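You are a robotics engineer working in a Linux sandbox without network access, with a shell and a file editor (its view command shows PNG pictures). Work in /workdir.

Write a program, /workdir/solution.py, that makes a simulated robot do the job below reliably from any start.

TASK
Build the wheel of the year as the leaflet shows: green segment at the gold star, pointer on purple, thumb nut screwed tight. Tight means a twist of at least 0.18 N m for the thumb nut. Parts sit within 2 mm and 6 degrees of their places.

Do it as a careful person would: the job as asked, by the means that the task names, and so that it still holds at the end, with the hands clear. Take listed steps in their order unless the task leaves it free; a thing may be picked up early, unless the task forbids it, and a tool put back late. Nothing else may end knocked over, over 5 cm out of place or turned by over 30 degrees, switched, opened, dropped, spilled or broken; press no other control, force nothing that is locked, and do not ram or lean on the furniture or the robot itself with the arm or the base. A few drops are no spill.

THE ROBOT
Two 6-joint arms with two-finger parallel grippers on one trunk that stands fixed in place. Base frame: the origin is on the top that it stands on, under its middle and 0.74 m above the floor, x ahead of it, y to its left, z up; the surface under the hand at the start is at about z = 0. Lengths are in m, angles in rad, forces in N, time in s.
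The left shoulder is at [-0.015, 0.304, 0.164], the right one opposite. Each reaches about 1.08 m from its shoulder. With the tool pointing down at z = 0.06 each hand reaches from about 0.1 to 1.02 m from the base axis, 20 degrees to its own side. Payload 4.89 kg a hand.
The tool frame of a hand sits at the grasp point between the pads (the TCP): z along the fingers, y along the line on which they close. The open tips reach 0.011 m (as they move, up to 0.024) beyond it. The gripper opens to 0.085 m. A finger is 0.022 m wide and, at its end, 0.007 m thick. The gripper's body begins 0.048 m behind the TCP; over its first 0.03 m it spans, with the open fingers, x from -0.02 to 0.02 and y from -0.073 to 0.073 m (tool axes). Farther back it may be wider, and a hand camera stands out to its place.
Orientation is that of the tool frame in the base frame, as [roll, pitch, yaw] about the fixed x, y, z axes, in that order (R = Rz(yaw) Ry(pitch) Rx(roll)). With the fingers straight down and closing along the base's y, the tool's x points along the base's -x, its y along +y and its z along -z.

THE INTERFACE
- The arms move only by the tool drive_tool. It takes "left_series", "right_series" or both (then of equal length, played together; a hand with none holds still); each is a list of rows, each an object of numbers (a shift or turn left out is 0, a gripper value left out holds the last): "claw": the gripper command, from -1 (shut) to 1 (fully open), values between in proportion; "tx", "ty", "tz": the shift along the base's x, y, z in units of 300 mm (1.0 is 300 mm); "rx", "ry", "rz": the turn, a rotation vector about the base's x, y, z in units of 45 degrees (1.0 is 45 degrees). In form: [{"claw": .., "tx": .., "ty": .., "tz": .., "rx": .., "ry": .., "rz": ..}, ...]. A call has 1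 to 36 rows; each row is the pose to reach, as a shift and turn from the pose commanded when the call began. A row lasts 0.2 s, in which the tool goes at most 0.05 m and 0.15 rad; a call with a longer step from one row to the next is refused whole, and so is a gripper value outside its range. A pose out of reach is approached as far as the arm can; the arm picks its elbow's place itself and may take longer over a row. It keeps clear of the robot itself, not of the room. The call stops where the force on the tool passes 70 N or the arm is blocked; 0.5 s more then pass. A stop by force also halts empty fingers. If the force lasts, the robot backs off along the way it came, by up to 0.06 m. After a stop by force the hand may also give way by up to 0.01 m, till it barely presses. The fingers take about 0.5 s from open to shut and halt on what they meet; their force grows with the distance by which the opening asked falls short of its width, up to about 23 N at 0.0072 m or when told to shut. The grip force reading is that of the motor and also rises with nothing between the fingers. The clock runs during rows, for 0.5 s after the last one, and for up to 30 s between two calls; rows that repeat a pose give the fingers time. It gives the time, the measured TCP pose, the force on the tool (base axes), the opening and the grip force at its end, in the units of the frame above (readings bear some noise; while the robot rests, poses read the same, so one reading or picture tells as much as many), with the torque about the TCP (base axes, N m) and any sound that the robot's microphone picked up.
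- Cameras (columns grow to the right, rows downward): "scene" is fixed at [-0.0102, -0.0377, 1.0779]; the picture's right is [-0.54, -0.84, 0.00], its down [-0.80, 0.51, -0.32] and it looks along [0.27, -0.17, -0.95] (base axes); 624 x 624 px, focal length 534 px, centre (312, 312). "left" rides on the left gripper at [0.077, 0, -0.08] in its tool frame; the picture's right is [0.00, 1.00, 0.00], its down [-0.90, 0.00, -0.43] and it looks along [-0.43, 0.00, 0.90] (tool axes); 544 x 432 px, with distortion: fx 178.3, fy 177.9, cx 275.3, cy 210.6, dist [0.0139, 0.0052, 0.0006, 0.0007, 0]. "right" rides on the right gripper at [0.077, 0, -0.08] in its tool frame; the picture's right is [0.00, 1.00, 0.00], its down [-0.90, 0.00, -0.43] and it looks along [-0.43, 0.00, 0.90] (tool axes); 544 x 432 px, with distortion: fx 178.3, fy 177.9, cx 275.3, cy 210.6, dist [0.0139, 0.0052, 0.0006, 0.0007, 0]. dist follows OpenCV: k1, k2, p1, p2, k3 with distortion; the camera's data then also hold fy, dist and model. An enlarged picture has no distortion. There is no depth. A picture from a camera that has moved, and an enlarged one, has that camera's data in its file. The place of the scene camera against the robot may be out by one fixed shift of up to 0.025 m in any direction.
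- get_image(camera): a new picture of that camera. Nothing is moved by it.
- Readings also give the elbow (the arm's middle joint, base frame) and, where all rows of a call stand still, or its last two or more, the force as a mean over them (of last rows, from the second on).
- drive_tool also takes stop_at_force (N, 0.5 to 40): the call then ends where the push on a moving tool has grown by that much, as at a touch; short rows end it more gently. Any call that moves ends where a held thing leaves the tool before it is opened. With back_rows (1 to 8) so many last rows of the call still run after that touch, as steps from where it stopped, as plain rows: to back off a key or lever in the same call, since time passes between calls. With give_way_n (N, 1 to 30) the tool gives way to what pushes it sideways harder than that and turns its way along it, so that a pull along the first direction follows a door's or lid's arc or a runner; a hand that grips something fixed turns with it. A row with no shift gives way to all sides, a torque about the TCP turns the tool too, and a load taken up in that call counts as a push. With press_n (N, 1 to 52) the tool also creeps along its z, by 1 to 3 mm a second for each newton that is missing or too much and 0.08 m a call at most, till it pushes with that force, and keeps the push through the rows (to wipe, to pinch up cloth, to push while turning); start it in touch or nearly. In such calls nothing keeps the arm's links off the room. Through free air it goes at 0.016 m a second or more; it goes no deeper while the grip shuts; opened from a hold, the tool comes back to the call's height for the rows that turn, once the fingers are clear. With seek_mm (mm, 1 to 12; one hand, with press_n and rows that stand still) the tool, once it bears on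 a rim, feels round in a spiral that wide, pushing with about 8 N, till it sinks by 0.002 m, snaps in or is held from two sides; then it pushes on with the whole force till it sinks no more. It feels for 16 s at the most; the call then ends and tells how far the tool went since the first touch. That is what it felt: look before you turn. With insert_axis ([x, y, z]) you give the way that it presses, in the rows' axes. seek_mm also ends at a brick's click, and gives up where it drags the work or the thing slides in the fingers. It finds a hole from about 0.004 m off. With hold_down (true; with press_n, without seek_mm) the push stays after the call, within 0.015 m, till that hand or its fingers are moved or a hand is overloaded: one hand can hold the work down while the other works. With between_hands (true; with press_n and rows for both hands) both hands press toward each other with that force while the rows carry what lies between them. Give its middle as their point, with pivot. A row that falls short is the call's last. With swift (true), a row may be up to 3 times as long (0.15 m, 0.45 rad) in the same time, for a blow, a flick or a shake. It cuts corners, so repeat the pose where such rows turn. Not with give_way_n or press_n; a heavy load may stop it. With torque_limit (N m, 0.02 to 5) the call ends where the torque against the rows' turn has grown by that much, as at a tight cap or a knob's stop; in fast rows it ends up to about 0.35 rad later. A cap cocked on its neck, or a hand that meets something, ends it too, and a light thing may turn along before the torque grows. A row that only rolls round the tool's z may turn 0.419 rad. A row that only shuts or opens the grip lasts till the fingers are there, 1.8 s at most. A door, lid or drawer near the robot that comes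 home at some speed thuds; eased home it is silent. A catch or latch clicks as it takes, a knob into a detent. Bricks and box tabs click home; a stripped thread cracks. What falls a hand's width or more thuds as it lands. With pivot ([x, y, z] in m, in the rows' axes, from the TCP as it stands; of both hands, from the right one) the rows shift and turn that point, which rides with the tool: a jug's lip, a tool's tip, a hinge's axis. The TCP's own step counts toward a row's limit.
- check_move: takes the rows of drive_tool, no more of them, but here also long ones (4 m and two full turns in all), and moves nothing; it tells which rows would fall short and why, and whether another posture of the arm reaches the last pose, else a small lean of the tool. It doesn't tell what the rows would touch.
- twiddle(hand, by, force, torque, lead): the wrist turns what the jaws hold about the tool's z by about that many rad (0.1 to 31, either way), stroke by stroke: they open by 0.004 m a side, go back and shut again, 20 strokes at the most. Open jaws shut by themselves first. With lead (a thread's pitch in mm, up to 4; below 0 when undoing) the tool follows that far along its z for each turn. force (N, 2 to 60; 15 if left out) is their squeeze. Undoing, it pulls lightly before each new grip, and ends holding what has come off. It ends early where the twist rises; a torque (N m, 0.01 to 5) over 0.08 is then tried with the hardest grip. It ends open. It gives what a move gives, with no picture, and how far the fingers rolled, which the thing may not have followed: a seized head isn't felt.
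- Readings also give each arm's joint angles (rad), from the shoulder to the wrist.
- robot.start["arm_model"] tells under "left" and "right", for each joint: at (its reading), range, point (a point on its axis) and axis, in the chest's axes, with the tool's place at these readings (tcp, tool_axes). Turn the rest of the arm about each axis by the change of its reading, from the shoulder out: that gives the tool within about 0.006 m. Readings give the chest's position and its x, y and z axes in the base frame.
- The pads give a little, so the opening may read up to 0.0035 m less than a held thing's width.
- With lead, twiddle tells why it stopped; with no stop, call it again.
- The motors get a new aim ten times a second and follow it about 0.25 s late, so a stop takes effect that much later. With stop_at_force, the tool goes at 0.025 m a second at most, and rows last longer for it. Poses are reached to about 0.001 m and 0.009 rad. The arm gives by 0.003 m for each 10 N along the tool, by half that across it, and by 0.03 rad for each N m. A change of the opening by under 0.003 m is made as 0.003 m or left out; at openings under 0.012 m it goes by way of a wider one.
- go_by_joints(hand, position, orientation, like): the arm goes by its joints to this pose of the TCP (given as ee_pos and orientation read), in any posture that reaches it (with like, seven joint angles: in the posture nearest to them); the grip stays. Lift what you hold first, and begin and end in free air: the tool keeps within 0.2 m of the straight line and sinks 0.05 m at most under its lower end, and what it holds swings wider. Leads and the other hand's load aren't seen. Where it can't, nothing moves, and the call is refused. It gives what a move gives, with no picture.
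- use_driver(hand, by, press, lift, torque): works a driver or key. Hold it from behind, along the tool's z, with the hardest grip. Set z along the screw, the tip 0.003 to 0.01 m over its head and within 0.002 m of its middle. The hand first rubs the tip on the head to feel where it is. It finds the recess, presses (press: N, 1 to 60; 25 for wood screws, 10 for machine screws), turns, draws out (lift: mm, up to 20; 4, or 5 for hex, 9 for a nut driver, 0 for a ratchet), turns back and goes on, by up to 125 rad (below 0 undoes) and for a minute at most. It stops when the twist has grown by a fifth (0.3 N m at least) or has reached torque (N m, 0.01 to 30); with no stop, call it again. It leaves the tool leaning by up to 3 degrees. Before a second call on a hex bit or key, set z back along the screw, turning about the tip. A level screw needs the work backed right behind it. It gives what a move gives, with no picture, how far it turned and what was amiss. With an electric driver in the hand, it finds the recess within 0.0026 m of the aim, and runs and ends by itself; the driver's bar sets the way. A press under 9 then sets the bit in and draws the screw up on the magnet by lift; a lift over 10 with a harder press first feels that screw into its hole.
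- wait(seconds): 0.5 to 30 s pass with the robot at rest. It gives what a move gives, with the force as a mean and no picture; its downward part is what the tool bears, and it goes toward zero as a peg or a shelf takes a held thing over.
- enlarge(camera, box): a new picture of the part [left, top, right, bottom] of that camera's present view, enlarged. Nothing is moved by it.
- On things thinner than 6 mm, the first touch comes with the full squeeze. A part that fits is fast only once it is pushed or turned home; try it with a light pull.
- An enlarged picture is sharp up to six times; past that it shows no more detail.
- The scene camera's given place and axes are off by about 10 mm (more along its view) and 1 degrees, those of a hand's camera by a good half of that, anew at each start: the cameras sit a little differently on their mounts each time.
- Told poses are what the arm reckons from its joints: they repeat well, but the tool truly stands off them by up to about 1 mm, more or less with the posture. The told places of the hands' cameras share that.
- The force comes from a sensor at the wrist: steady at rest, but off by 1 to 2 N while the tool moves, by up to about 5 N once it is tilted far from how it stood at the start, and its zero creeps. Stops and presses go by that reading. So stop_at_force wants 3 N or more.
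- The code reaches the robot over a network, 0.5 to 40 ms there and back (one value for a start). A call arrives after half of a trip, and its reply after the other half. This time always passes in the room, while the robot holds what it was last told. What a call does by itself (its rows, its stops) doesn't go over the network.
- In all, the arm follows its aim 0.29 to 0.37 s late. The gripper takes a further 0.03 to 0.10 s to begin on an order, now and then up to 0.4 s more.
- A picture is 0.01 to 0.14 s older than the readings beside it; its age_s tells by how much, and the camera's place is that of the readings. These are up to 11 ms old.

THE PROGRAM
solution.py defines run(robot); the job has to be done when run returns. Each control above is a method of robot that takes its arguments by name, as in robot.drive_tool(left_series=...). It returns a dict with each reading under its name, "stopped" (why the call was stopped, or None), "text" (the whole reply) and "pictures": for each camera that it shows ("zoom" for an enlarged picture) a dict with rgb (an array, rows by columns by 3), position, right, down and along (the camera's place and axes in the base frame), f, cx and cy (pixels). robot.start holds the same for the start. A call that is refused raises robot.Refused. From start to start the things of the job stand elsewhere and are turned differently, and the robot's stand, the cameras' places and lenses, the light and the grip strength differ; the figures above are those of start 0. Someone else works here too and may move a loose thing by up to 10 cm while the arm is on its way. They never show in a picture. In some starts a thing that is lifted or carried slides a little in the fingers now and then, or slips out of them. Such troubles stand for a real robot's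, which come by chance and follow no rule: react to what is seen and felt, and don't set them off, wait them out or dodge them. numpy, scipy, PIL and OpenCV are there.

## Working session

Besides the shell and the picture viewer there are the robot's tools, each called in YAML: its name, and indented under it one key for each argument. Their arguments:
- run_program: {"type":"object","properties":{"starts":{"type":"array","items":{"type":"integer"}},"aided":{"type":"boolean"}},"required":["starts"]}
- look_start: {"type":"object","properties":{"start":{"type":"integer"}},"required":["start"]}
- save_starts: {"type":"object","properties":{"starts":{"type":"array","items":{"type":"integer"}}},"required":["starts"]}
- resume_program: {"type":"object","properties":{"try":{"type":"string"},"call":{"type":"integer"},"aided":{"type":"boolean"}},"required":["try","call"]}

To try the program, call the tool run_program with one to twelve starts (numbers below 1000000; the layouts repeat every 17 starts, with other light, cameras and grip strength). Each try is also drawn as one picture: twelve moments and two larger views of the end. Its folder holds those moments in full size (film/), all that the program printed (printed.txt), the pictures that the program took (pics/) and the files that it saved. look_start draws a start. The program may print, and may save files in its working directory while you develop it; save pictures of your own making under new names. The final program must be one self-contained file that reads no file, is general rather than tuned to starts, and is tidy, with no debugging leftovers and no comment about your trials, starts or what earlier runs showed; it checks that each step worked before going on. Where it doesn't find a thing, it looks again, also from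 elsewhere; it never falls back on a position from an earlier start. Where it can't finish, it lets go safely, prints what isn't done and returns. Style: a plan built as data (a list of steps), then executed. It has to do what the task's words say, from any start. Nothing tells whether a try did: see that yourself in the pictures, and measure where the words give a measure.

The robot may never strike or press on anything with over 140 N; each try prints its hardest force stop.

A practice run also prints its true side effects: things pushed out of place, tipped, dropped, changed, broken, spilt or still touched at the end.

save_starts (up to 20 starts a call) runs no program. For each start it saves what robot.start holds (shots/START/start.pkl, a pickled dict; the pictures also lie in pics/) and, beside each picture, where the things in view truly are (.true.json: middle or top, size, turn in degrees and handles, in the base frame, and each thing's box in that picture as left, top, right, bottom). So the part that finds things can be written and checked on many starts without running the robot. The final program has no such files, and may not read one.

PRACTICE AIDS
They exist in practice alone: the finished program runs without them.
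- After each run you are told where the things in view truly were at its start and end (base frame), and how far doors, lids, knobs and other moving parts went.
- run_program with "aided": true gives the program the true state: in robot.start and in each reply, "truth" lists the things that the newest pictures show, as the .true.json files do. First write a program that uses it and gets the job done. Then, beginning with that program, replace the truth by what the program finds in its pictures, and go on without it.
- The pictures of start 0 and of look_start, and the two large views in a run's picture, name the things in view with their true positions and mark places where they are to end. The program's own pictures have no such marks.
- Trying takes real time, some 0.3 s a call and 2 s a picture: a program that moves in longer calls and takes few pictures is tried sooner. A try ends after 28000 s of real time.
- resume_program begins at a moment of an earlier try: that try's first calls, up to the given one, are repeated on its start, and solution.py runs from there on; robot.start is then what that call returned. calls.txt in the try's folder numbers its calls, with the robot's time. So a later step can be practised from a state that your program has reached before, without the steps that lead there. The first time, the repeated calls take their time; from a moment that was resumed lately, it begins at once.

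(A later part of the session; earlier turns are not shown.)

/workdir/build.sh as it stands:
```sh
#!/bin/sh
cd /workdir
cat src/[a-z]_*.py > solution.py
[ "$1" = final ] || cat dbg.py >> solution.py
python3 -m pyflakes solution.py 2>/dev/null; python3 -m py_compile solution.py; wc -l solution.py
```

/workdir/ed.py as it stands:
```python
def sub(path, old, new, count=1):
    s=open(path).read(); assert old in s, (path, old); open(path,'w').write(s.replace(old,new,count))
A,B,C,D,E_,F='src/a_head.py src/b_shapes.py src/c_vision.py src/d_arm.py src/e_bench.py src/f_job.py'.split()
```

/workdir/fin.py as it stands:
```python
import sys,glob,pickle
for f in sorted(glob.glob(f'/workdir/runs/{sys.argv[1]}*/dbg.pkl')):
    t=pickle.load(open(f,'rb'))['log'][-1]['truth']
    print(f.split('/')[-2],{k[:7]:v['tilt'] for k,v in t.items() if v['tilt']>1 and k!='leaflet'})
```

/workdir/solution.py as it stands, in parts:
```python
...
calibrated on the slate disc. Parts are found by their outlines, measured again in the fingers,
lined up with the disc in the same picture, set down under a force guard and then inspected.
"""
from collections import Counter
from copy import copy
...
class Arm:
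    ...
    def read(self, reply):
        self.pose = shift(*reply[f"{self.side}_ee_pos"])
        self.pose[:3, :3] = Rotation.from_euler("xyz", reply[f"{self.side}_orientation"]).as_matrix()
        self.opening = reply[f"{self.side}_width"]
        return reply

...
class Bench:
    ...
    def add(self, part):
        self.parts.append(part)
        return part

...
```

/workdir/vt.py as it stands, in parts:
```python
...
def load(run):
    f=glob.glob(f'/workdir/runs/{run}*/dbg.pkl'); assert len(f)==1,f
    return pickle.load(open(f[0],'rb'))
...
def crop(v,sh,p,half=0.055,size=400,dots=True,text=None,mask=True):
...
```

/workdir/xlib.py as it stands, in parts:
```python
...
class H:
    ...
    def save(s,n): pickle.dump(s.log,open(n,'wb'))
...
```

```bash
cd /workdir; python3 fin.py 024; python3 summ.py 024 | grep -E '##|SLIP|!!|slid|F\[|SOUND|SET_DOWN|FIND|SEARCH|q:|tighten' | cut -c1-420
```

```text
024_start204 {}
024_start205 {}
024_start206 {}
024_start207 {}
024_start208 {}
024_start209 {}
024_start210 {}
024_start211 {}
024_start212 {}
## 024_start204
121.2 white: l(lean 0,w05) !!from close by, this is not the white part')
272.6 blue: r(lean 0,w05) SLIP@travel/place [267.3, 27.8, 71.4] !!the part has slipped from the fingers')
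300.7 blue: FIND_AGAIN found[246.2, 74.4, -0.0, -0.0, 0.0, 3.7] l(lean 0,w05) SLIP@pick/fetch [245.0, 74.2, 51.2] !!the part has slipped from the fingers')
336.3 blue: FIND_AGAIN found[245.7, 63.7, 0.0, 0.0, 0.0, 4.1] l(lean 0,w071) SET_DOWN l(lean 0,w05) low39.0
509.4 tighten: h49.0 tw(17.977,) h45.5 tw(13.369,T) tw(0.454,T) h42.7
   q: {'check_place': [0.45, 0.52, 0.62], 'measure_hold': [0.76, 0.77, 0.87], 'fit_disc': [0.72, 0.72, 0.77], 'is_seated': [0.65, 0.67, 0.72], 'nut_height': [0.79, 0.83, 0.88]}
## 024_start205
347.6 pointer: l(lean 0,w036) slid[1.8, 0.9, 2.7, 0.0, -0.7, -0.1] adj low64.2 low57.1
443.9 tighten: h49.4 tw(17.977,) h45.7 tw(13.666,T) tw(1.134,T) h42.8
   q: {'check_place': [0.5, 0.53, 0.61], 'measure_hold': [0.78, 0.78, 0.79], 'fit_disc': [0.57, 0.61, 0.61], 'is_seated': [0.75, 0.78, 0.78], 'nut_height': [0.79, 0.8, 0.88]}
## 024_start206
118.5 white: l(lean 0,w05) !!from close by, this is not the white part')
237.8 red: l(lean 15,w071) SET_DOWN r(lean 0,w05) adj low47.6 low38.0
412.3 nut: r(lean 0,w03) FIND_AGAIN found[426.6, -329.8, 0.0, 0.0, -0.0, 0.0] !!the part was not where it had been seen')
479.5 tighten: h49.4 tw(17.977,) h45.8 tw(14.224,T) tw(0.0,T) h42.6
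   q: {'check_place': [0.0, 0.0, 0.27], 'measure_hold': [0.78, 0.81, 0.88], 'fit_disc': [0.74, 0.75, 0.75], 'is_seated': [0.71, 0.72, 0.76], 'nut_height': [0.73, 0.85, 0.88]}
## 024_start207
204.5 orange: l(lean 0,w05) slid[3.0, 0.5, -5.6, -0.0, -0.3, -0.1] adj low44.7
273.3 blue: r(lean 30,w071) SET_DOWN l(lean 0,w05) low39.2
357.6 purple: r(lean 0,w05) slid[0.8, -0.3, -2.5, -0.0, -0.6, 0.1] adj low41.6
468.5 tighten: h49.0 tw(17.802,) h45.8 tw(13.823,T) tw(0.471,T) h42.4
   q: {'check_place': [0.43, 0.45, 0.62], 'measure_hold': [0.86, 0.9, 0.91], 'fit_disc': [0.52, 0.67, 0.68], 'is_seated': [0.66, 0.67, 0.69], 'nut_height': [0.77, 0.82, 0.89]}
## 024_start208
142.9 yellow: r(lean 0,w05) slid[3.2, 0.6, -5.7, 0.0, -0.7, 0.3] adj low44.7
220.7 red: l(lean 0,w05) SLIP@pick/fetch [240.6, -372.3, 47.8] !!the part has slipped from the fingers')
246.5 red: FIND_AGAIN found[239.3, -374.8, -0.0, 0.0, -0.0, -43.5] l(lean 0,w05) SLIP@pick/fetch [239.2, -375.9, 47.9] !!the part has slipped from the fingers')
267.9 red: FIND_AGAIN found[239.7, -374.9, -0.0, 0.0, 0.0, -43.3] l(lean 0,w05) low40.1
338.6 purple: r(lean 0,w05) SLIP@travel/place [340.8, -154.4, 71.5] !!the part has slipped from the fingers')
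354.1 purple: FIND_AGAIN found[315.3, -196.1, -0.0, 0.0, -0.0, 7.3] r(lean 0,w05) low48.4 low38.1
479.4 tighten: h49.1 tw(18.151,) h45.7 tw(13.369,T) tw(0.454,T) h42.1
   q: {'check_place': [0.45, 0.47, 0.63], 'measure_hold': [0.94, 0.95, 0.95], 'fit_disc': [0.74, 0.75, 0.79], 'is_seated': [0.7, 0.75, 0.79], 'nut_height': [0.88, 0.91, 0.94]}
## 024_start209
119.0 white: l(lean 0,w05) !!from close by, this is not the white part')
190.3 pink: l(lean 0,w05) slid[3.2, -0.3, -7.7, -0.0, 0.4, -0.2] adj low47.4
422.3 tighten: h49.2 tw(17.802,) h45.4 tw(13.84,T) tw(0.0,T) h42.3
   q: {'check_place': [0.43, 0.58, 0.62], 'measure_hold': [0.92, 0.92, 0.95], 'fit_disc': [0.78, 0.81, 0.84], 'is_seated': [0.71, 0.72, 0.77], 'nut_height': [0.77, 0.85, 0.86]}
## 024_start210
427.3 tighten: h48.5 tw(17.977,) h45.6 tw(13.334,T) tw(0.332,T) h42.6
   q: {'check_place': [0.45, 0.55, 0.69], 'measure_hold': [0.91, 0.92, 0.93], 'fit_disc': [0.74, 0.79, 0.8], 'is_seated': [0.77, 0.78, 0.78], 'nut_height': [0.91, 0.92, 0.94]}
## 024_start211
116.8 white: l(lean 0,w05) FIND_AGAIN found[476.9, 335.9, 0.0, 0.0, -0.0, 8.2] !!the part was not where it had been seen')
444.2 tighten: h48.9 tw(17.977,) h45.8 tw(14.172,T) tw(0.0,T) h42.5
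   q: {'check_place': [0.1, 0.48, 0.53], 'measure_hold': [0.84, 0.86, 0.89], 'fit_disc': [0.63, 0.64, 0.7], 'is_seated': [0.76, 0.81, 0.84], 'nut_height': [0.9, 0.91, 0.92]}
## 024_start212
229.4 red: l(lean 0,w071) SET_DOWN r(lean 0,w05) low39.0
371.2 pointer: l(lean 0,w036) slid[2.6, 0.0, 2.0, 0.0, -0.3, 0.0] adj slid[-2.4, 0.5, -2.8, -0.1, 1.7, 0.6] adj low59.1
459.2 tighten: h49.3 tw(17.977,) h45.4 tw(13.369,T) tw(0.454,T) h42.5
   q: {'check_place': [0.45, 0.5, 0.64], 'measure_hold': [0.76, 0.85, 0.85], 'fit_disc': [0.51, 0.59, 0.62], 'is_seated': [0.46, 0.49, 0.63], 'nut_height': [0.67, 0.85, 0.86]}
```

```bash
cd /workdir; ls shots | tr '\n' ' '; python3 - <<'E'
import pickle,glob,json
s=pickle.load(open('shots/1/start.pkl','rb'))
print(list(s.keys())); print(s['text'][:1500])
print(glob.glob('shots/1/**',recursive=True))
E
cat > unused.py <<'E'
import re,ast,collections
src=open('solution.py').read()
tree=ast.parse(src)
defs=set()
for n in ast.walk(tree):
    if isinstance(n,(ast.FunctionDef,ast.ClassDef)): defs.add(n.name)
    if isinstance(n,ast.Attribute) and isinstance(n.ctx,ast.Store): defs.add(n.attr)
for n in tree.body:
    if isinstance(n,ast.Assign):
        for t in n.targets:
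            for x in ast.walk(t):
                if isinstance(x,ast.Name): defs.add(x.id)
for d in sorted(defs):
    c=len(re.findall(r'\b'+d+r'\b',src))
    if c<2: print('once:',d)
print('long:',[i+1 for i,l in enumerate(src.split('\n')) if len(l)>120])
E
./build.sh final; python3 unused.py; grep -n '#' solution.py | grep -v -- '----' | cut -c1-170
```

```text
0 1 10 11 12 13 14 15 16 2 3 4 5 6 7 8 9 ['stopped', 'text', 't', 'left_ee_pos', 'left_orientation', 'left_wrist_force', 'left_torque', 'left_width', 'left_grasp_force', 'left_joint angles', 'left_elbow', 'right_ee_pos', 'right_orientation', 'right_wrist_force', 'right_torque', 'right_width', 'right_grasp_force', 'right_joint angles', 'right_elbow', 'chest position', 'chest axes', 'pictures', 'arm_model']
t: 0.0
left_ee_pos: [0.5493, 0.1141, 0.2657]
left_orientation: [3.141, 0.0, -3.14]
left_wrist_force: [0.0, 0.0, 0.0]
left_torque: [0.0, 0.0, 0.0]
left_width: 0.0853
left_grasp_force: 0.1
left_joint angles: [0.325, 0.182, 0.0, 1.581, 1.761, 1.571, 0.326]
left_elbow: [0.1299, 0.3887, 0.582]
right_ee_pos: [0.562, -0.4933, 0.2885]
right_orientation: [-3.142, 0.0, 3.142]
right_wrist_force: [0.0, 0.0, 0.0]
right_torque: [0.0, 0.0, 0.0]
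right_width: 0.0853
right_grasp_force: 0.0
right_joint angles: [-0.414, 0.003, 0.0, 1.717, 1.721, 1.571, -0.414]
right_elbow: [0.0642, -0.4141, 0.5889]
chest position: [0.0001, -0.0001, 0.1638]
chest axes: [[1.0, 0.0004, 0.0], [-0.0004, 1.0, 0.0], [0.0, 0.0, 1.0]]
['shots/1/', 'shots/1/start.pkl', 'shots/1/pics', 'shots/1/pics/000_scene.png', 'shots/1/pics/000_left.json', 'shots/1/pics/000_left.png', 'shots/1/pics/000_scene.json', 'shots/1/pics/000_scene.true.json', 'shots/1/pics/000_right.true.json', 'shots/1/pics/000_right.png', 'shots/1/pics/000_left.true.json', 'shots/1/pics/000_right.json']
1345 solution.py
once: run
long: []
19:# The wheel, clockwise from the gold star.
144:    credit: float = 0.0        # added to the quality of its fits
145:    profile: tuple = (1,) * 5  # the share of its width along y that it has, from foot to top
221:# Turned over, the nut shows a wider face, and the pointer a chamfer whose inner edge looks like the plain hole.
226:# All the ways in which a part of each shape may lie after a fall.
229:# Where each part belongs, in the disc's frame (x toward the star).
259:# Balls (x, y, z, radius in the tool frame) that stand for the fingers, links, camera and wrist.
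285:        # How much farther the pads could close if the part twisted or slid a little.
305:    # To lay a steeper part level, the hand would have to roll into the table.
311:# How far a fit may stray from its guess: three shifts and three turns in the part's frame.
488:WRIST_OFFSET = 0.134  # the tool stands this far beside the plane of its arm
489:HIGH = 0.34           # with the TCP this high, the hand clears everything on the table
490:MOST_ROLL = 2.93      # leaves the wrist some room for corrections before its stop
492:# The way to the parking place, between the arm's base and the mast: inward bearing, radius.
656:SURE, FAIR = 0.6, 0.45  # shares of matching edges: to believe a new find, and to confirm an old one
863:CARRY_HEIGHT = 0.048  # of a carried part's underside
864:# Heights above its seat at which a part is lined up, may first touch, and comes to rest unturned.
869:# How far a part is tipped at a time. The pointer is stood on its tip, and topples the rest of the way.
871:TURNING_GRIP = (np.pi, 1.0)  # spin and lean
873:# Where the hands look from, for the left arm: x, y, yaw. The right arm's are mirrored.
876:# Yaw and offsets from the disc's middle for the pictures that calibrate a camera.
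897:        self.losses = []  # the places where parts have gone missing
1143:            part.shape = NUT_ON_SIDE  # it keeps its heading, so that the next turn goes the same way
```

```bash
cd /workdir; python3 - <<'E'
import json,glob,numpy as np
from PIL import Image,ImageDraw
tiles=[]
for s in range(17):
    best=None
    for cam in ('left','right','scene'):
        t=json.load(open(f'shots/{s}/pics/000_{cam}.true.json'))
        things=t if isinstance(t,list) else t.get('things',t)
        for x in things:
            if x['name']=='leaflet':
                b=x['box']; a=(b[2]-b[0])*(b[3]-b[1])
                if best is None or a>best[0]: best=(a,cam,b)
    if not best: continue
    im=Image.open(f'shots/{s}/pics/000_{best[1]}.png').convert('RGB').crop([int(v) for v in best[2]])
    k=300/max(im.size); im=im.resize((int(im.width*k),int(im.height*k)),Image.LANCZOS)
    T=Image.new('RGB',(300,300)); T.paste(im); ImageDraw.Draw(T).text((2,285),f'{s} {best[1]}',fill='yellow'); tiles.append(T)
W=Image.new('RGB',(300*6,300*3))
for i,T in enumerate(tiles): W.paste(T,(300*(i%6),300*(i//6)))
W.save('view/leaflets.png')
E
```

```text
(no output)
```

View /workdir/view/leaflets.png

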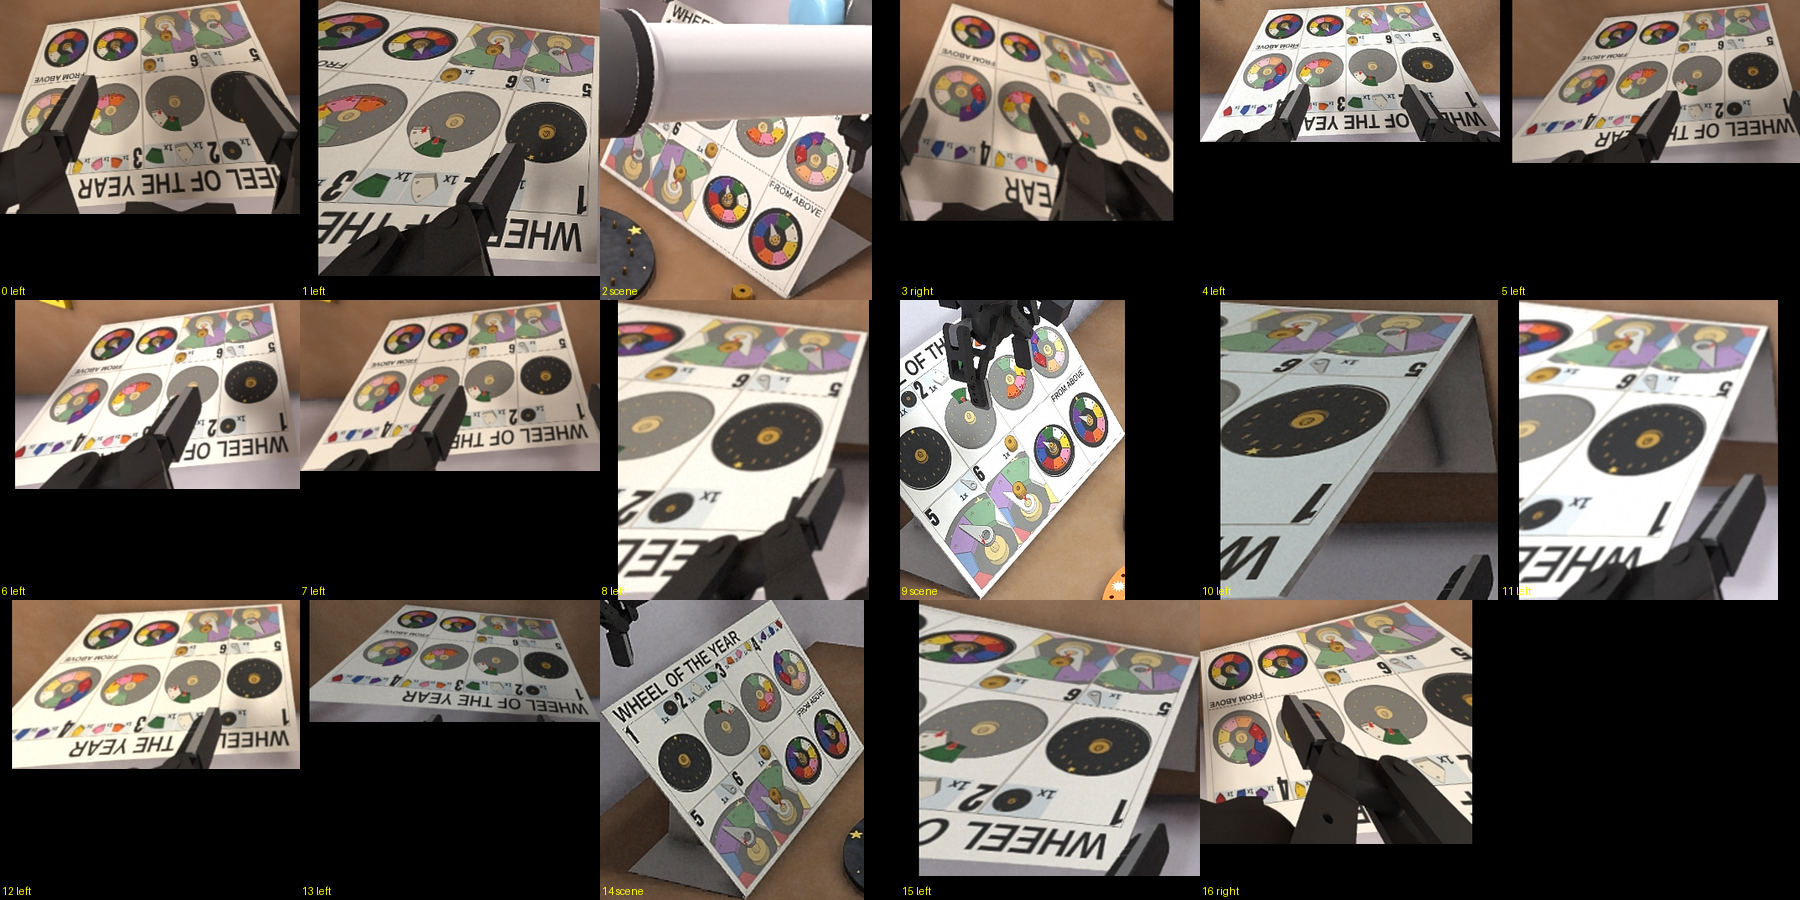

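```bash
cd /workdir; rm -rf src_v7; cp -r src src_v7; python3 - <<'E'
from ed import *
sub(A,'''lined up with the disc in the same picture, set down under a force guard and then inspected.
"""''','''lined up with the disc in the same picture, set down under a force guard and then inspected.
A part that has been moved or has slipped is looked for again, and turned over if it needs to be.
"""''')
E
./build.sh final; head -8 solution.py; tail -22 solution.py; grep -nE 'truth|open\(|pickle|dbg' solution.py; cp solution.py final_1.py
```

```text
1346 solution.py
"""Builds the wheel of the year: eight segments, the pointer and the thumb nut.

One arm works at a time while the other is parked behind its own base. Each hand camera is first
calibrated on the slate disc. Parts are found by their outlines, measured again in the fingers,
lined up with the disc in the same picture, set down under a force guard and then inspected.
A part that has been moved or has slipped is looked for again, and turned over if it needs to be.
"""
from collections import Counter

def carry_out(builder, step, *arguments):
    """Attempts a step until it has worked. Tells whether it has."""
    for _ in range(ATTEMPTS):
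        try:
            getattr(builder, step)(*arguments)
            return True
        except (Setback, Impasse, builder.robot.Refused) as trouble:
            print(step, *arguments, "-", trouble)
            if isinstance(trouble, Impasse):
                break
    return False


def run(robot):
    builder = Builder(robot)
    for index, step in enumerate(PLAN):
        if not carry_out(builder, *step):
            carry_out(builder, "withdraw")
            print("Not done:", "; ".join(" ".join(step) for step in PLAN[index:] if step != ("withdraw",)))
            return
    print("The wheel is built: segments and pointer seen in place, thumb nut tight.")
```

run_program:
  starts: [1709,1710,1711,1712,1713,1714,1715,1716,1717]

```text
start 1709: the program ran to its end; ended at 595 s after 276 calls; force stops 0; side effects: none; picture: runs/025_start1709/film.png
truly, at the start (base frame, m): slate disc middle [0.34, -0.006, 0.027], turned -94.0 degrees; yule segment middle [0.147, -0.161, 0.008], turned -92.0 degrees; imbolc segment middle [0.331, 0.371, 0.008], turned -71.0 degrees; ostara segment middle [0.357, -0.32, 0.008], turned -73.0 degrees; beltane segment middle [0.247, 0.206, 0.008], turned 140.0 degrees; litha segment middle [0.392, 0.182, 0.008], turned -87.0 degrees; lammas segment middle [0.167, -0.278, 0.008], turned -123.0 degrees; samhain segment middle [0.364, -0.212, 0.008], turned -81.0 degrees; pointer middle [0.511, 0.322, 0.005], turned -6.0 degrees; thumb nut middle [0.456, -0.243, 0.009], turned -59.0 degrees; leaflet middle [0.655, 0.048, 0.133], turned -93.0 degrees; glitter jar middle [0.51, -0.55, 0.026], turned -90.0 degrees
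truly, at the end (base frame, m): slate disc middle [0.339, -0.007, 0.027], turned -94.0 degrees; yule segment middle [0.415, -0.012, 0.024], turned -93.0 degrees; imbolc segment middle [0.39, -0.064, 0.024], turned -139.0 degrees; ostara segment middle [0.334, -0.083, 0.024], turned 176.0 degrees; beltane segment middle [0.281, -0.058, 0.024], turned 132.0 degrees; litha segment middle [0.262, -0.002, 0.024], turned 86.0 degrees; lammas segment middle [0.288, 0.051, 0.024], turned 41.0 degrees; mabon segment middle [0.343, 0.07, 0.024], turned -3.0 degrees; samhain segment middle [0.396, 0.044, 0.024], turned -49.0 degrees; pointer middle [0.357, 0.009, 0.038], turned -49.0 degrees; thumb nut middle [0.339, -0.007, 0.051], turned -77.0 degrees; pigment bottle middle [0.37, -0.6, 0.061], turned -98.0 degrees; glitter jar middle [0.51, -0.55, 0.026], turned -90.0 degrees; pigment bottle middle [0.45, -0.62, 0.061], turned -90.0 degrees; journal middle [0.39, 0.59, 0.009], turned -101.0 degrees
The wheel is built: segments and pointer seen in place, thumb nut tight.

start 1710: the program ran to its end; ended at 544 s after 280 calls; force stops 0; side effects: none; picture: runs/025_start1710/film.png
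truly, at the start (base frame, m): slate disc middle [0.287, 0.012, 0.027], turned -90.0 degrees; yule segment middle [0.047, -0.107, 0.008], turned -74.0 degrees; imbolc segment middle [0.34, 0.308, 0.008], turned 91.0 degrees; ostara segment middle [0.506, -0.283, 0.008], turned 120.0 degrees; beltane segment middle [0.257, 0.2, 0.008], turned -102.0 degrees; litha segment middle [0.341, 0.201, 0.008], turned -75.0 degrees; lammas segment middle [0.176, -0.228, 0.008], turned -129.0 degrees; mabon segment middle [0.015, 0.156, 0.008], turned 153.0 degrees; samhain segment middle [0.346, -0.181, 0.008], turned -113.0 degrees; pointer middle [0.435, 0.305, 0.005], turned -28.0 degrees; thumb nut middle [0.47, -0.104, 0.009], turned -120.0 degrees; leaflet middle [0.621, -0.001, 0.133], turned -91.0 degrees; glitter jar middle [0.51, -0.55, 0.026], turned -90.0 degrees
truly, at the end (base frame, m): slate disc middle [0.285, 0.011, 0.027], turned -90.0 degrees; yule segment middle [0.362, 0.011, 0.024], turned -90.0 degrees; imbolc segment middle [0.339, -0.044, 0.024], turned -135.0 degrees; ostara segment middle [0.285, -0.066, 0.024], turned 180.0 degrees; beltane segment middle [0.231, -0.044, 0.024], turned 135.0 degrees; litha segment middle [0.208, 0.011, 0.024], turned 90.0 degrees; lammas segment middle [0.231, 0.065, 0.024], turned 45.0 degrees; mabon segment middle [0.286, 0.088, 0.024], turned 0.0 degrees; samhain segment middle [0.34, 0.065, 0.024], turned -46.0 degrees; pointer middle [0.303, 0.028, 0.038], turned -45.0 degrees; thumb nut middle [0.285, 0.011, 0.051], turned -138.0 degrees; pigment bottle middle [0.37, -0.6, 0.061], turned -98.0 degrees; glitter jar middle [0.51, -0.55, 0.026], turned -90.0 degrees; pigment bottle middle [0.45, -0.62,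 0.061], turned -90.0 degrees; journal middle [0.39, 0.59, 0.009], turned -101.0 degrees
The wheel is built: segments and pointer seen in place, thumb nut tight.

start 1711: the program ran to its end; ended at 679 s after 360 calls; force stops 0; side effects: none; picture: runs/025_start1711/film.png
truly, at the start (base frame, m): slate disc middle [0.289, 0.002, 0.027], turned -98.0 degrees; yule segment middle [0.035, -0.115, 0.008], turned 3.0 degrees; imbolc segment middle [0.38, 0.345, 0.008], turned -80.0 degrees; ostara segment middle [0.322, -0.305, 0.008], turned -148.0 degrees; beltane segment middle [0.198, 0.206, 0.008], turned -93.0 degrees; litha segment middle [0.3, 0.236, 0.008], turned -114.0 degrees; mabon segment middle [0.173, 0.364, 0.008], turned 17.0 degrees; samhain segment middle [0.302, -0.201, 0.008], turned -109.0 degrees; pointer middle [0.381, 0.208, 0.005], turned 168.0 degrees; thumb nut middle [0.447, -0.218, 0.009], turned -117.0 degrees; leaflet middle [0.595, -0.096, 0.133], turned -94.0 degrees; glitter jar middle [0.51, -0.55, 0.026], turned -90.0 degrees; pigment bottle middle [0.45, -0.62, 0.061], turned -90.0 degrees; pigment bottle middle [0.37, -0.6, 0.061], turned -98.0 degrees
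truly, at the end (base frame, m): slate disc middle [0.288, 0.0, 0.027], turned -98.0 degrees; yule segment middle [0.364, -0.01, 0.024], turned -98.0 degrees; imbolc segment middle [0.334, -0.061, 0.024], turned -143.0 degrees; ostara segment middle [0.278, -0.076, 0.024], turned 172.0 degrees; beltane segment middle [0.227, -0.046, 0.024], turned 127.0 degrees; litha segment middle [0.212, 0.011, 0.024], turned 82.0 degrees; lammas segment middle [0.242, 0.062, 0.024], turned 37.0 degrees; mabon segment middle [0.299, 0.077, 0.024], turned -8.0 degrees; samhain segment middle [0.35, 0.046, 0.024], turned -53.0 degrees; pointer middle [0.308, 0.015, 0.038], turned -53.0 degrees; thumb nut middle [0.288, 0.0, 0.051], turned -144.0 degrees; pigment bottle middle [0.37, -0.6, 0.061], turned -98.0 degrees; glitter jar middle [0.51, -0.55, 0.026], turned -90.0 degrees; pigment bottle middle [0.45, -0.62, 0.061], turned -90.0 degrees; journal middle [0.39, 0.591, 0.009], turned -101.0 degrees; leaflet middle [0.595, -0.096, 0.133], turned -94.0 degrees
The wheel is built: segments and pointer seen in place, thumb nut tight.

start 1712: the program ran to its end; ended at 663 s after 309 calls; force stops 0; side effects: none; picture: runs/025_start1712/film.png
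truly, at the start (base frame, m): slate disc middle [0.275, -0.02, 0.027], turned -80.0 degrees; yule segment middle [0.199, -0.26, 0.008], turned 105.0 degrees; imbolc segment middle [0.424, 0.329, 0.008], turned -84.0 degrees; ostara segment middle [0.417, -0.345, 0.008], turned 60.0 degrees; beltane segment middle [0.073, 0.169, 0.008], turned -115.0 degrees; litha segment middle [0.341, 0.247, 0.008], turned -91.0 degrees; lammas segment middle [0.299, -0.354, 0.008], turned -166.0 degrees; mabon segment middle [0.186, 0.241, 0.008], turned -159.0 degrees; samhain segment middle [0.304, -0.234, 0.008], turned -31.0 degrees; pointer middle [0.519, 0.19, 0.005], turned -112.0 degrees; thumb nut middle [0.419, -0.204, 0.009], turned -35.0 degrees; leaflet middle [0.606, -0.078, 0.133], turned -87.0 degrees; glitter jar middle [0.51, -0.55, 0.026], turned -90.0 degrees; pigment bottle middle [0.45, -0.62, 0.061], turned -90.0 degrees
truly, at the end (base frame, m): slate disc middle [0.274, -0.021, 0.027], turned -80.0 degrees; yule segment middle [0.349, -0.007, 0.024], turned -80.0 degrees; imbolc segment middle [0.337, -0.065, 0.024], turned -125.0 degrees; ostara segment middle [0.287, -0.097, 0.024], turned -170.0 degrees; beltane segment middle [0.23, -0.084, 0.024], turned 145.0 degrees; litha segment middle [0.198, -0.034, 0.024], turned 100.0 degrees; lammas segment middle [0.21, 0.023, 0.024], turned 55.0 degrees; mabon segment middle [0.261, 0.055, 0.024], turned 10.0 degrees; samhain segment middle [0.318, 0.042, 0.024], turned -35.0 degrees; pointer middle [0.287, -0.001, 0.038], turned -35.0 degrees; thumb nut middle [0.274, -0.021, 0.051], turned -45.0 degrees; pigment bottle middle [0.37, -0.6, 0.061], turned -98.0 degrees; glitter jar middle [0.51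, -0.55, 0.026], turned -90.0 degrees; pigment bottle middle [0.45, -0.62, 0.061], turned -90.0 degrees; journal middle [0.39, 0.591, 0.009], turned -101.0 degrees
mount yellow - the part has slipped from the fingers
The wheel is built: segments and pointer seen in place, thumb nut tight.

start 1713: the program ran to its end; ended at 700 s after 353 calls; force stops 0; side effects: none; picture: runs/025_start1713/film.png
truly, at the start (base frame, m): slate disc middle [0.268, 0.049, 0.027], turned -91.0 degrees; yule segment middle [0.031, -0.199, 0.008], turned -23.0 degrees; imbolc segment middle [0.303, 0.388, 0.008], turned 133.0 degrees; ostara segment middle [0.366, -0.316, 0.008], turned -143.0 degrees; beltane segment middle [0.074, 0.135, 0.008], turned 173.0 degrees; litha segment middle [0.207, 0.24, 0.008], turned -77.0 degrees; lammas segment middle [0.248, -0.401, 0.008], turned 54.0 degrees; samhain segment middle [0.262, -0.172, 0.008], turned -120.0 degrees; pointer middle [0.312, 0.271, 0.005], turned 178.0 degrees; thumb nut middle [0.421, -0.182, 0.009], turned 153.0 degrees; leaflet middle [0.578, 0.167, 0.133], turned -95.0 degrees; glitter jar middle [0.46, -0.5, 0.026], turned -90.0 degrees; pigment bottle middle [0.4, -0.57, 0.061], turned -90.0 degrees
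truly, at the end (base frame, m): slate disc middle [0.266, 0.048, 0.027], turned -90.0 degrees; yule segment middle [0.343, 0.048, 0.024], turned -90.0 degrees; imbolc segment middle [0.32, -0.006, 0.024], turned -135.0 degrees; ostara segment middle [0.266, -0.029, 0.024], turned -180.0 degrees; beltane segment middle [0.211, -0.006, 0.024], turned 135.0 degrees; litha segment middle [0.189, 0.049, 0.024], turned 90.0 degrees; lammas segment middle [0.211, 0.103, 0.024], turned 45.0 degrees; mabon segment middle [0.266, 0.125, 0.024], turned 0.0 degrees; samhain segment middle [0.32, 0.103, 0.024], turned -45.0 degrees; pointer middle [0.283, 0.066, 0.038], turned -45.0 degrees; thumb nut middle [0.266, 0.048, 0.051], turned 128.0 degrees; pigment bottle middle [0.32, -0.55, 0.061], turned -98.0 degrees; glitter jar middle [0.46, -0.5, 0.026], turned -90.0 degrees; pigment bottle middle [0.4, -0.57, 0.061], turned -90.0 degrees; leaflet middle [0.578, 0.167, 0.133], turned -95.0 degrees; journal middle [0.34, 0.641, 0.009], turned -101.0 degrees
mount green - the part has slipped from the fingers
mount white - from close by, this is not the white part
mount pointer - the pointer part cannot be lined up with its seat
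The wheel is built: segments and pointer seen in place, thumb nut tight.

start 1714: the program ran to its end; ended at 593 s after 278 calls; force stops 0; side effects: none; picture: runs/025_start1714/film.png
truly, at the start (base frame, m): slate disc middle [0.277, -0.007, 0.027], turned -86.0 degrees; yule segment middle [0.241, -0.205, 0.008], turned -73.0 degrees; imbolc segment middle [0.314, 0.317, 0.008], turned -44.0 degrees; ostara segment middle [0.421, -0.304, 0.008], turned 66.0 degrees; beltane segment middle [0.25, 0.191, 0.008], turned -116.0 degrees; litha segment middle [0.334, 0.192, 0.008], turned -87.0 degrees; lammas segment middle [0.122, -0.27, 0.008], turned -111.0 degrees; mabon segment middle [0.08, 0.28, 0.008], turned -89.0 degrees; samhain segment middle [0.325, -0.218, 0.008], turned -101.0 degrees; pointer middle [0.552, 0.251, 0.005], turned 63.0 degrees; thumb nut middle [0.41, -0.18, 0.009], turned 16.0 degrees; leaflet middle [0.581, -0.044, 0.133], turned -89.0 degrees; glitter jar middle [0.51, -0.55, 0.026], turned -90.0 degrees; pigment bottle middle [0.45, -0.62, 0.061], turned -90.0 degrees; pigment bottle middle [0.37, -0.6, 0.061], turned -98.0 degrees
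truly, at the end (base frame, m): slate disc middle [0.277, -0.008, 0.027], turned -87.0 degrees; yule segment middle [0.354, -0.004, 0.024], turned -87.0 degrees; imbolc segment middle [0.334, -0.059, 0.024], turned -131.0 degrees; ostara segment middle [0.281, -0.085, 0.024], turned -177.0 degrees; beltane segment middle [0.226, -0.066, 0.024], turned 138.0 degrees; litha segment middle [0.2, -0.013, 0.024], turned 93.0 degrees; lammas segment middle [0.219, 0.043, 0.024], turned 49.0 degrees; mabon segment middle [0.272, 0.068, 0.024], turned 4.0 degrees; samhain segment middle [0.328, 0.049, 0.024], turned -42.0 degrees; pointer middle [0.293, 0.01, 0.038], turned -42.0 degrees; thumb nut middle [0.277, -0.008, 0.051], turned 20.0 degrees; pigment bottle middle [0.37, -0.6, 0.061], turned -98.0 degrees; glitter jar middle [0.51, -0.55, 0.026], turned -90.0 degrees; pigment bottle middle [0.45, -0.62, 0.061], turned -90.0 degrees; journal middle [0.39, 0.591, 0.009], turned -101.0 degrees
The wheel is built: segments and pointer seen in place, thumb nut tight.

start 1715: the program ran to its end; ended at 769 s after 440 calls; force stops 0; side effects: none; picture: runs/025_start1715/film.png
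truly, at the start (base frame, m): slate disc middle [0.227, 0.002, 0.027], turned -97.0 degrees; imbolc segment middle [0.282, 0.349, 0.008], turned -126.0 degrees; ostara segment middle [0.272, -0.311, 0.008], turned -112.0 degrees; litha segment middle [0.247, 0.233, 0.008], turned -71.0 degrees; lammas segment middle [0.019, -0.29, 0.008], turned 173.0 degrees; mabon segment middle [0.027, 0.292, 0.008], turned -25.0 degrees; samhain segment middle [0.278, -0.199, 0.008], turned -93.0 degrees; pointer middle [0.515, 0.228, 0.005], turned 3.0 degrees; thumb nut middle [0.357, -0.19, 0.009], turned -79.0 degrees; leaflet middle [0.53, -0.085, 0.133], turned -100.0 degrees; glitter jar middle [0.41, -0.55, 0.026], turned -90.0 degrees; pigment bottle middle [0.35, -0.62, 0.061], turned -90.0 degrees
truly, at the end (base frame, m): slate disc middle [0.225, 0.0, 0.027], turned -97.0 degrees; yule segment middle [0.302, -0.009, 0.024], turned -97.0 degrees; imbolc segment middle [0.273, -0.06, 0.024], turned -142.0 degrees; ostara segment middle [0.216, -0.076, 0.024], turned 173.0 degrees; beltane segment middle [0.165, -0.047, 0.024], turned 128.0 degrees; litha segment middle [0.149, 0.01, 0.024], turned 82.0 degrees; lammas segment middle [0.178, 0.061, 0.024], turned 38.0 degrees; mabon segment middle [0.235, 0.077, 0.024], turned -7.0 degrees; samhain segment middle [0.286, 0.048, 0.024], turned -52.0 degrees; pointer middle [0.245, 0.015, 0.038], turned -52.0 degrees; thumb nut middle [0.225, 0.0, 0.051], turned -101.0 degrees; glitter jar middle [0.41, -0.55, 0.026], turned -90.0 degrees; pigment bottle middle [0.35, -0.62, 0.061], turned -90.0 degrees; pigment bottle middle [0.27, -0.6, 0.061], turned -98.0 degrees; journal middle [0.29, 0.591, 0.009], turned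 -101.0 degrees; leaflet middle [0.53, -0.085, 0.133], turned -100.0 degrees
mount red - the part has slipped from the fingers
mount blue - the part was not where it had been seen
The wheel is built: segments and pointer seen in place, thumb nut tight.

start 1716: the program ran to its end; ended at 712 s after 345 calls; force stops 0; side effects: none; picture: runs/025_start1716/film.png
truly, at the start (base frame, m): slate disc middle [0.329, -0.048, 0.027], turned -92.0 degrees; yule segment middle [0.187, -0.243, 0.008], turned -46.0 degrees; imbolc segment middle [0.382, 0.285, 0.008], turned -86.0 degrees; ostara segment middle [0.412, -0.398, 0.008], turned 103.0 degrees; beltane segment middle [0.189, 0.215, 0.008], turned -164.0 degrees; litha segment middle [0.298, 0.166, 0.008], turned -65.0 degrees; lammas segment middle [0.217, -0.444, 0.008], turned -100.0 degrees; mabon segment middle [0.231, 0.333, 0.008], turned 47.0 degrees; samhain segment middle [0.289, -0.259, 0.008], turned -97.0 degrees; pointer middle [0.405, 0.179, 0.005], turned -176.0 degrees; thumb nut middle [0.44, -0.221, 0.009], turned -131.0 degrees; leaflet middle [0.642, -0.151, 0.133], turned -76.0 degrees; glitter jar middle [0.51, -0.6, 0.026], turned -90.0 degrees; pigment bottle middle [0.45, -0.67, 0.061], turned -90.0 degrees; pigment bottle middle [0.37, -0.65, 0.061], turned -98.0 degrees
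truly, at the end (base frame, m): slate disc middle [0.326, -0.049, 0.027], turned -92.0 degrees; yule segment middle [0.403, -0.051, 0.024], turned -92.0 degrees; imbolc segment middle [0.38, -0.105, 0.024], turned -137.0 degrees; ostara segment middle [0.325, -0.126, 0.024], turned 179.0 degrees; beltane segment middle [0.271, -0.103, 0.024], turned 133.0 degrees; litha segment middle [0.25, -0.048, 0.024], turned 89.0 degrees; lammas segment middle [0.274, 0.006, 0.024], turned 44.0 degrees; mabon segment middle [0.329, 0.028, 0.024], turned -2.0 degrees; samhain segment middle [0.382, 0.003, 0.024], turned -47.0 degrees; pointer middle [0.344, -0.032, 0.038], turned -46.0 degrees; thumb nut middle [0.326, -0.049, 0.051], turned -138.0 degrees; journal middle [0.39, 0.54, 0.009], turned -101.0 degrees; pigment bottle middle [0.37, -0.65, 0.061], turned -98.0 degrees; glitter jar middle [0.51, -0.6, 0.026], turned -90.0 degrees; pigment bottle middle [0.45, -0.67, 0.061], turned -90.0 degrees; leaflet middle [0.642, -0.151, 0.133], turned -76.0 degrees
The wheel is built: segments and pointer seen in place, thumb nut tight.

start 1717: the program ran to its end; ended at 601 s after 287 calls; force stops 0; side effects: none; picture: runs/025_start1717/film.png
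truly, at the start (base frame, m): slate disc middle [0.279, -0.092, 0.027], turned -94.0 degrees; imbolc segment middle [0.246, 0.211, 0.008], turned -122.0 degrees; ostara segment middle [0.348, -0.44, 0.008], turned -168.0 degrees; litha segment middle [0.335, 0.099, 0.008], turned -87.0 degrees; lammas segment middle [0.203, -0.441, 0.008], turned -1.0 degrees; mabon segment middle [0.129, 0.217, 0.008], turned 12.0 degrees; samhain segment middle [0.243, -0.291, 0.008], turned -75.0 degrees; pointer middle [0.432, 0.107, 0.005], turned -132.0 degrees; thumb nut middle [0.387, -0.317, 0.009], turned -50.0 degrees; leaflet middle [0.619, -0.031, 0.133], turned -82.0 degrees; glitter jar middle [0.46, -0.65, 0.026], turned -90.0 degrees; pigment bottle middle [0.4, -0.72, 0.061], turned -90.0 degrees; pigment bottle middle [0.32, -0.7, 0.061], turned -98.0 degrees
truly, at the end (base frame, m): slate disc middle [0.277, -0.092, 0.027], turned -94.0 degrees; yule segment middle [0.354, -0.097, 0.024], turned -94.0 degrees; imbolc segment middle [0.328, -0.15, 0.024], turned -138.0 degrees; ostara segment middle [0.272, -0.169, 0.024], turned 176.0 degrees; beltane segment middle [0.219, -0.143, 0.024], turned 131.0 degrees; litha segment middle [0.2, -0.087, 0.024], turned 86.0 degrees; lammas segment middle [0.226, -0.034, 0.024], turned 41.0 degrees; mabon segment middle [0.282, -0.015, 0.024], turned -4.0 degrees; samhain segment middle [0.335, -0.042, 0.024], turned -48.0 degrees; pointer middle [0.295, -0.076, 0.038], turned -49.0 degrees; thumb nut middle [0.277, -0.092, 0.051], turned -69.0 degrees; journal middle [0.34, 0.491, 0.009], turned -101.0 degrees; glitter jar middle [0.46, -0.65, 0.026], turned -90.0 degrees; pigment bottle middle [0.32, -0.7, 0.061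], turned -98.0 degrees
mount white - from close by, this is not the white part
The wheel is built: segments and pointer seen in place, thumb nut tight.
```

```bash
cd /workdir; ls runs/025_start1713; ls runs/025_start1713/pics | wc -l; head -c 1500 runs/025_start1713/calls.txt; echo; grep -n twiddle runs/025_start1713/calls.txt | cut -c1-400
```

```text
calls.txt
film
film.png
pics
printed.txt
solution.py
182
1 2.5 s drive_tool
2 4.8 s drive_tool
3 11.5 s drive_tool
4 11.5 s check_move
5 14.2 s drive_tool
6 14.2 s enlarge
7 14.4 s check_move
8 16.9 s drive_tool
9 16.9 s enlarge
10 17.1 s check_move
11 19.3 s drive_tool
12 19.3 s enlarge
13 19.5 s check_move
14 21.6 s drive_tool
15 21.6 s enlarge
16 21.8 s check_move
17 23.9 s drive_tool
18 23.9 s enlarge
19 24.1 s check_move
20 26.6 s drive_tool
21 26.6 s enlarge
22 27.4 s enlarge
23 28.3 s check_move
24 31.6 s drive_tool
25 31.6 s enlarge
26 32.3 s enlarge
27 33.2 s check_move
28 38.7 s drive_tool
29 38.7 s enlarge
30 39.5 s enlarge
31 47.6 s drive_tool
32 52.9 s drive_tool
33 53.0 s check_move
34 54.8 s drive_tool
35 54.8 s enlarge
36 55.0 s check_move
37 57.5 s drive_tool
38 57.5 s enlarge
39 57.7 s check_move
40 60.0 s drive_tool
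41 60.0 s enlarge
42 60.2 s check_move
43 62.2 s drive_tool
44 62.3 s enlarge
45 62.4 s check_move
46 64.5 s drive_tool
47 64.5 s enlarge
48 64.7 s check_move
49 67.2 s drive_tool
50 67.2 s enlarge
51 68.0 s enlarge
52 69.0 s check_move
53 72.2 s drive_tool
54 72.2 s enlarge
55 73.1 s enlarge
56 73.8 s check_move
57 79.2 s drive_tool
58 79.2 s enlarge
59 80.1 s enlarge
60 88.1 s drive_tool
61 93.4 s drive_tool
62 93.4 s check_move
63 93.5 s check_move
64 93.5 s check_move
65 97.2 s drive_tool
66 97.2 s enlarge
67 98.5 s drive_tool
68 98.5 s enlarge
69 100.7 s drive_tool
70 102.4 s drive_tool
71 103.7 s drive_tool
72 103.7 s check_move
73 105.7 s drive_tool
74 106.7 s wait
75 108.1 s drive_tool
76 109.
326:326 525.3 s twiddle
335:335 597.6 s twiddle
343:343 675.5 s twiddle
344:344 689.2 s twiddle
```

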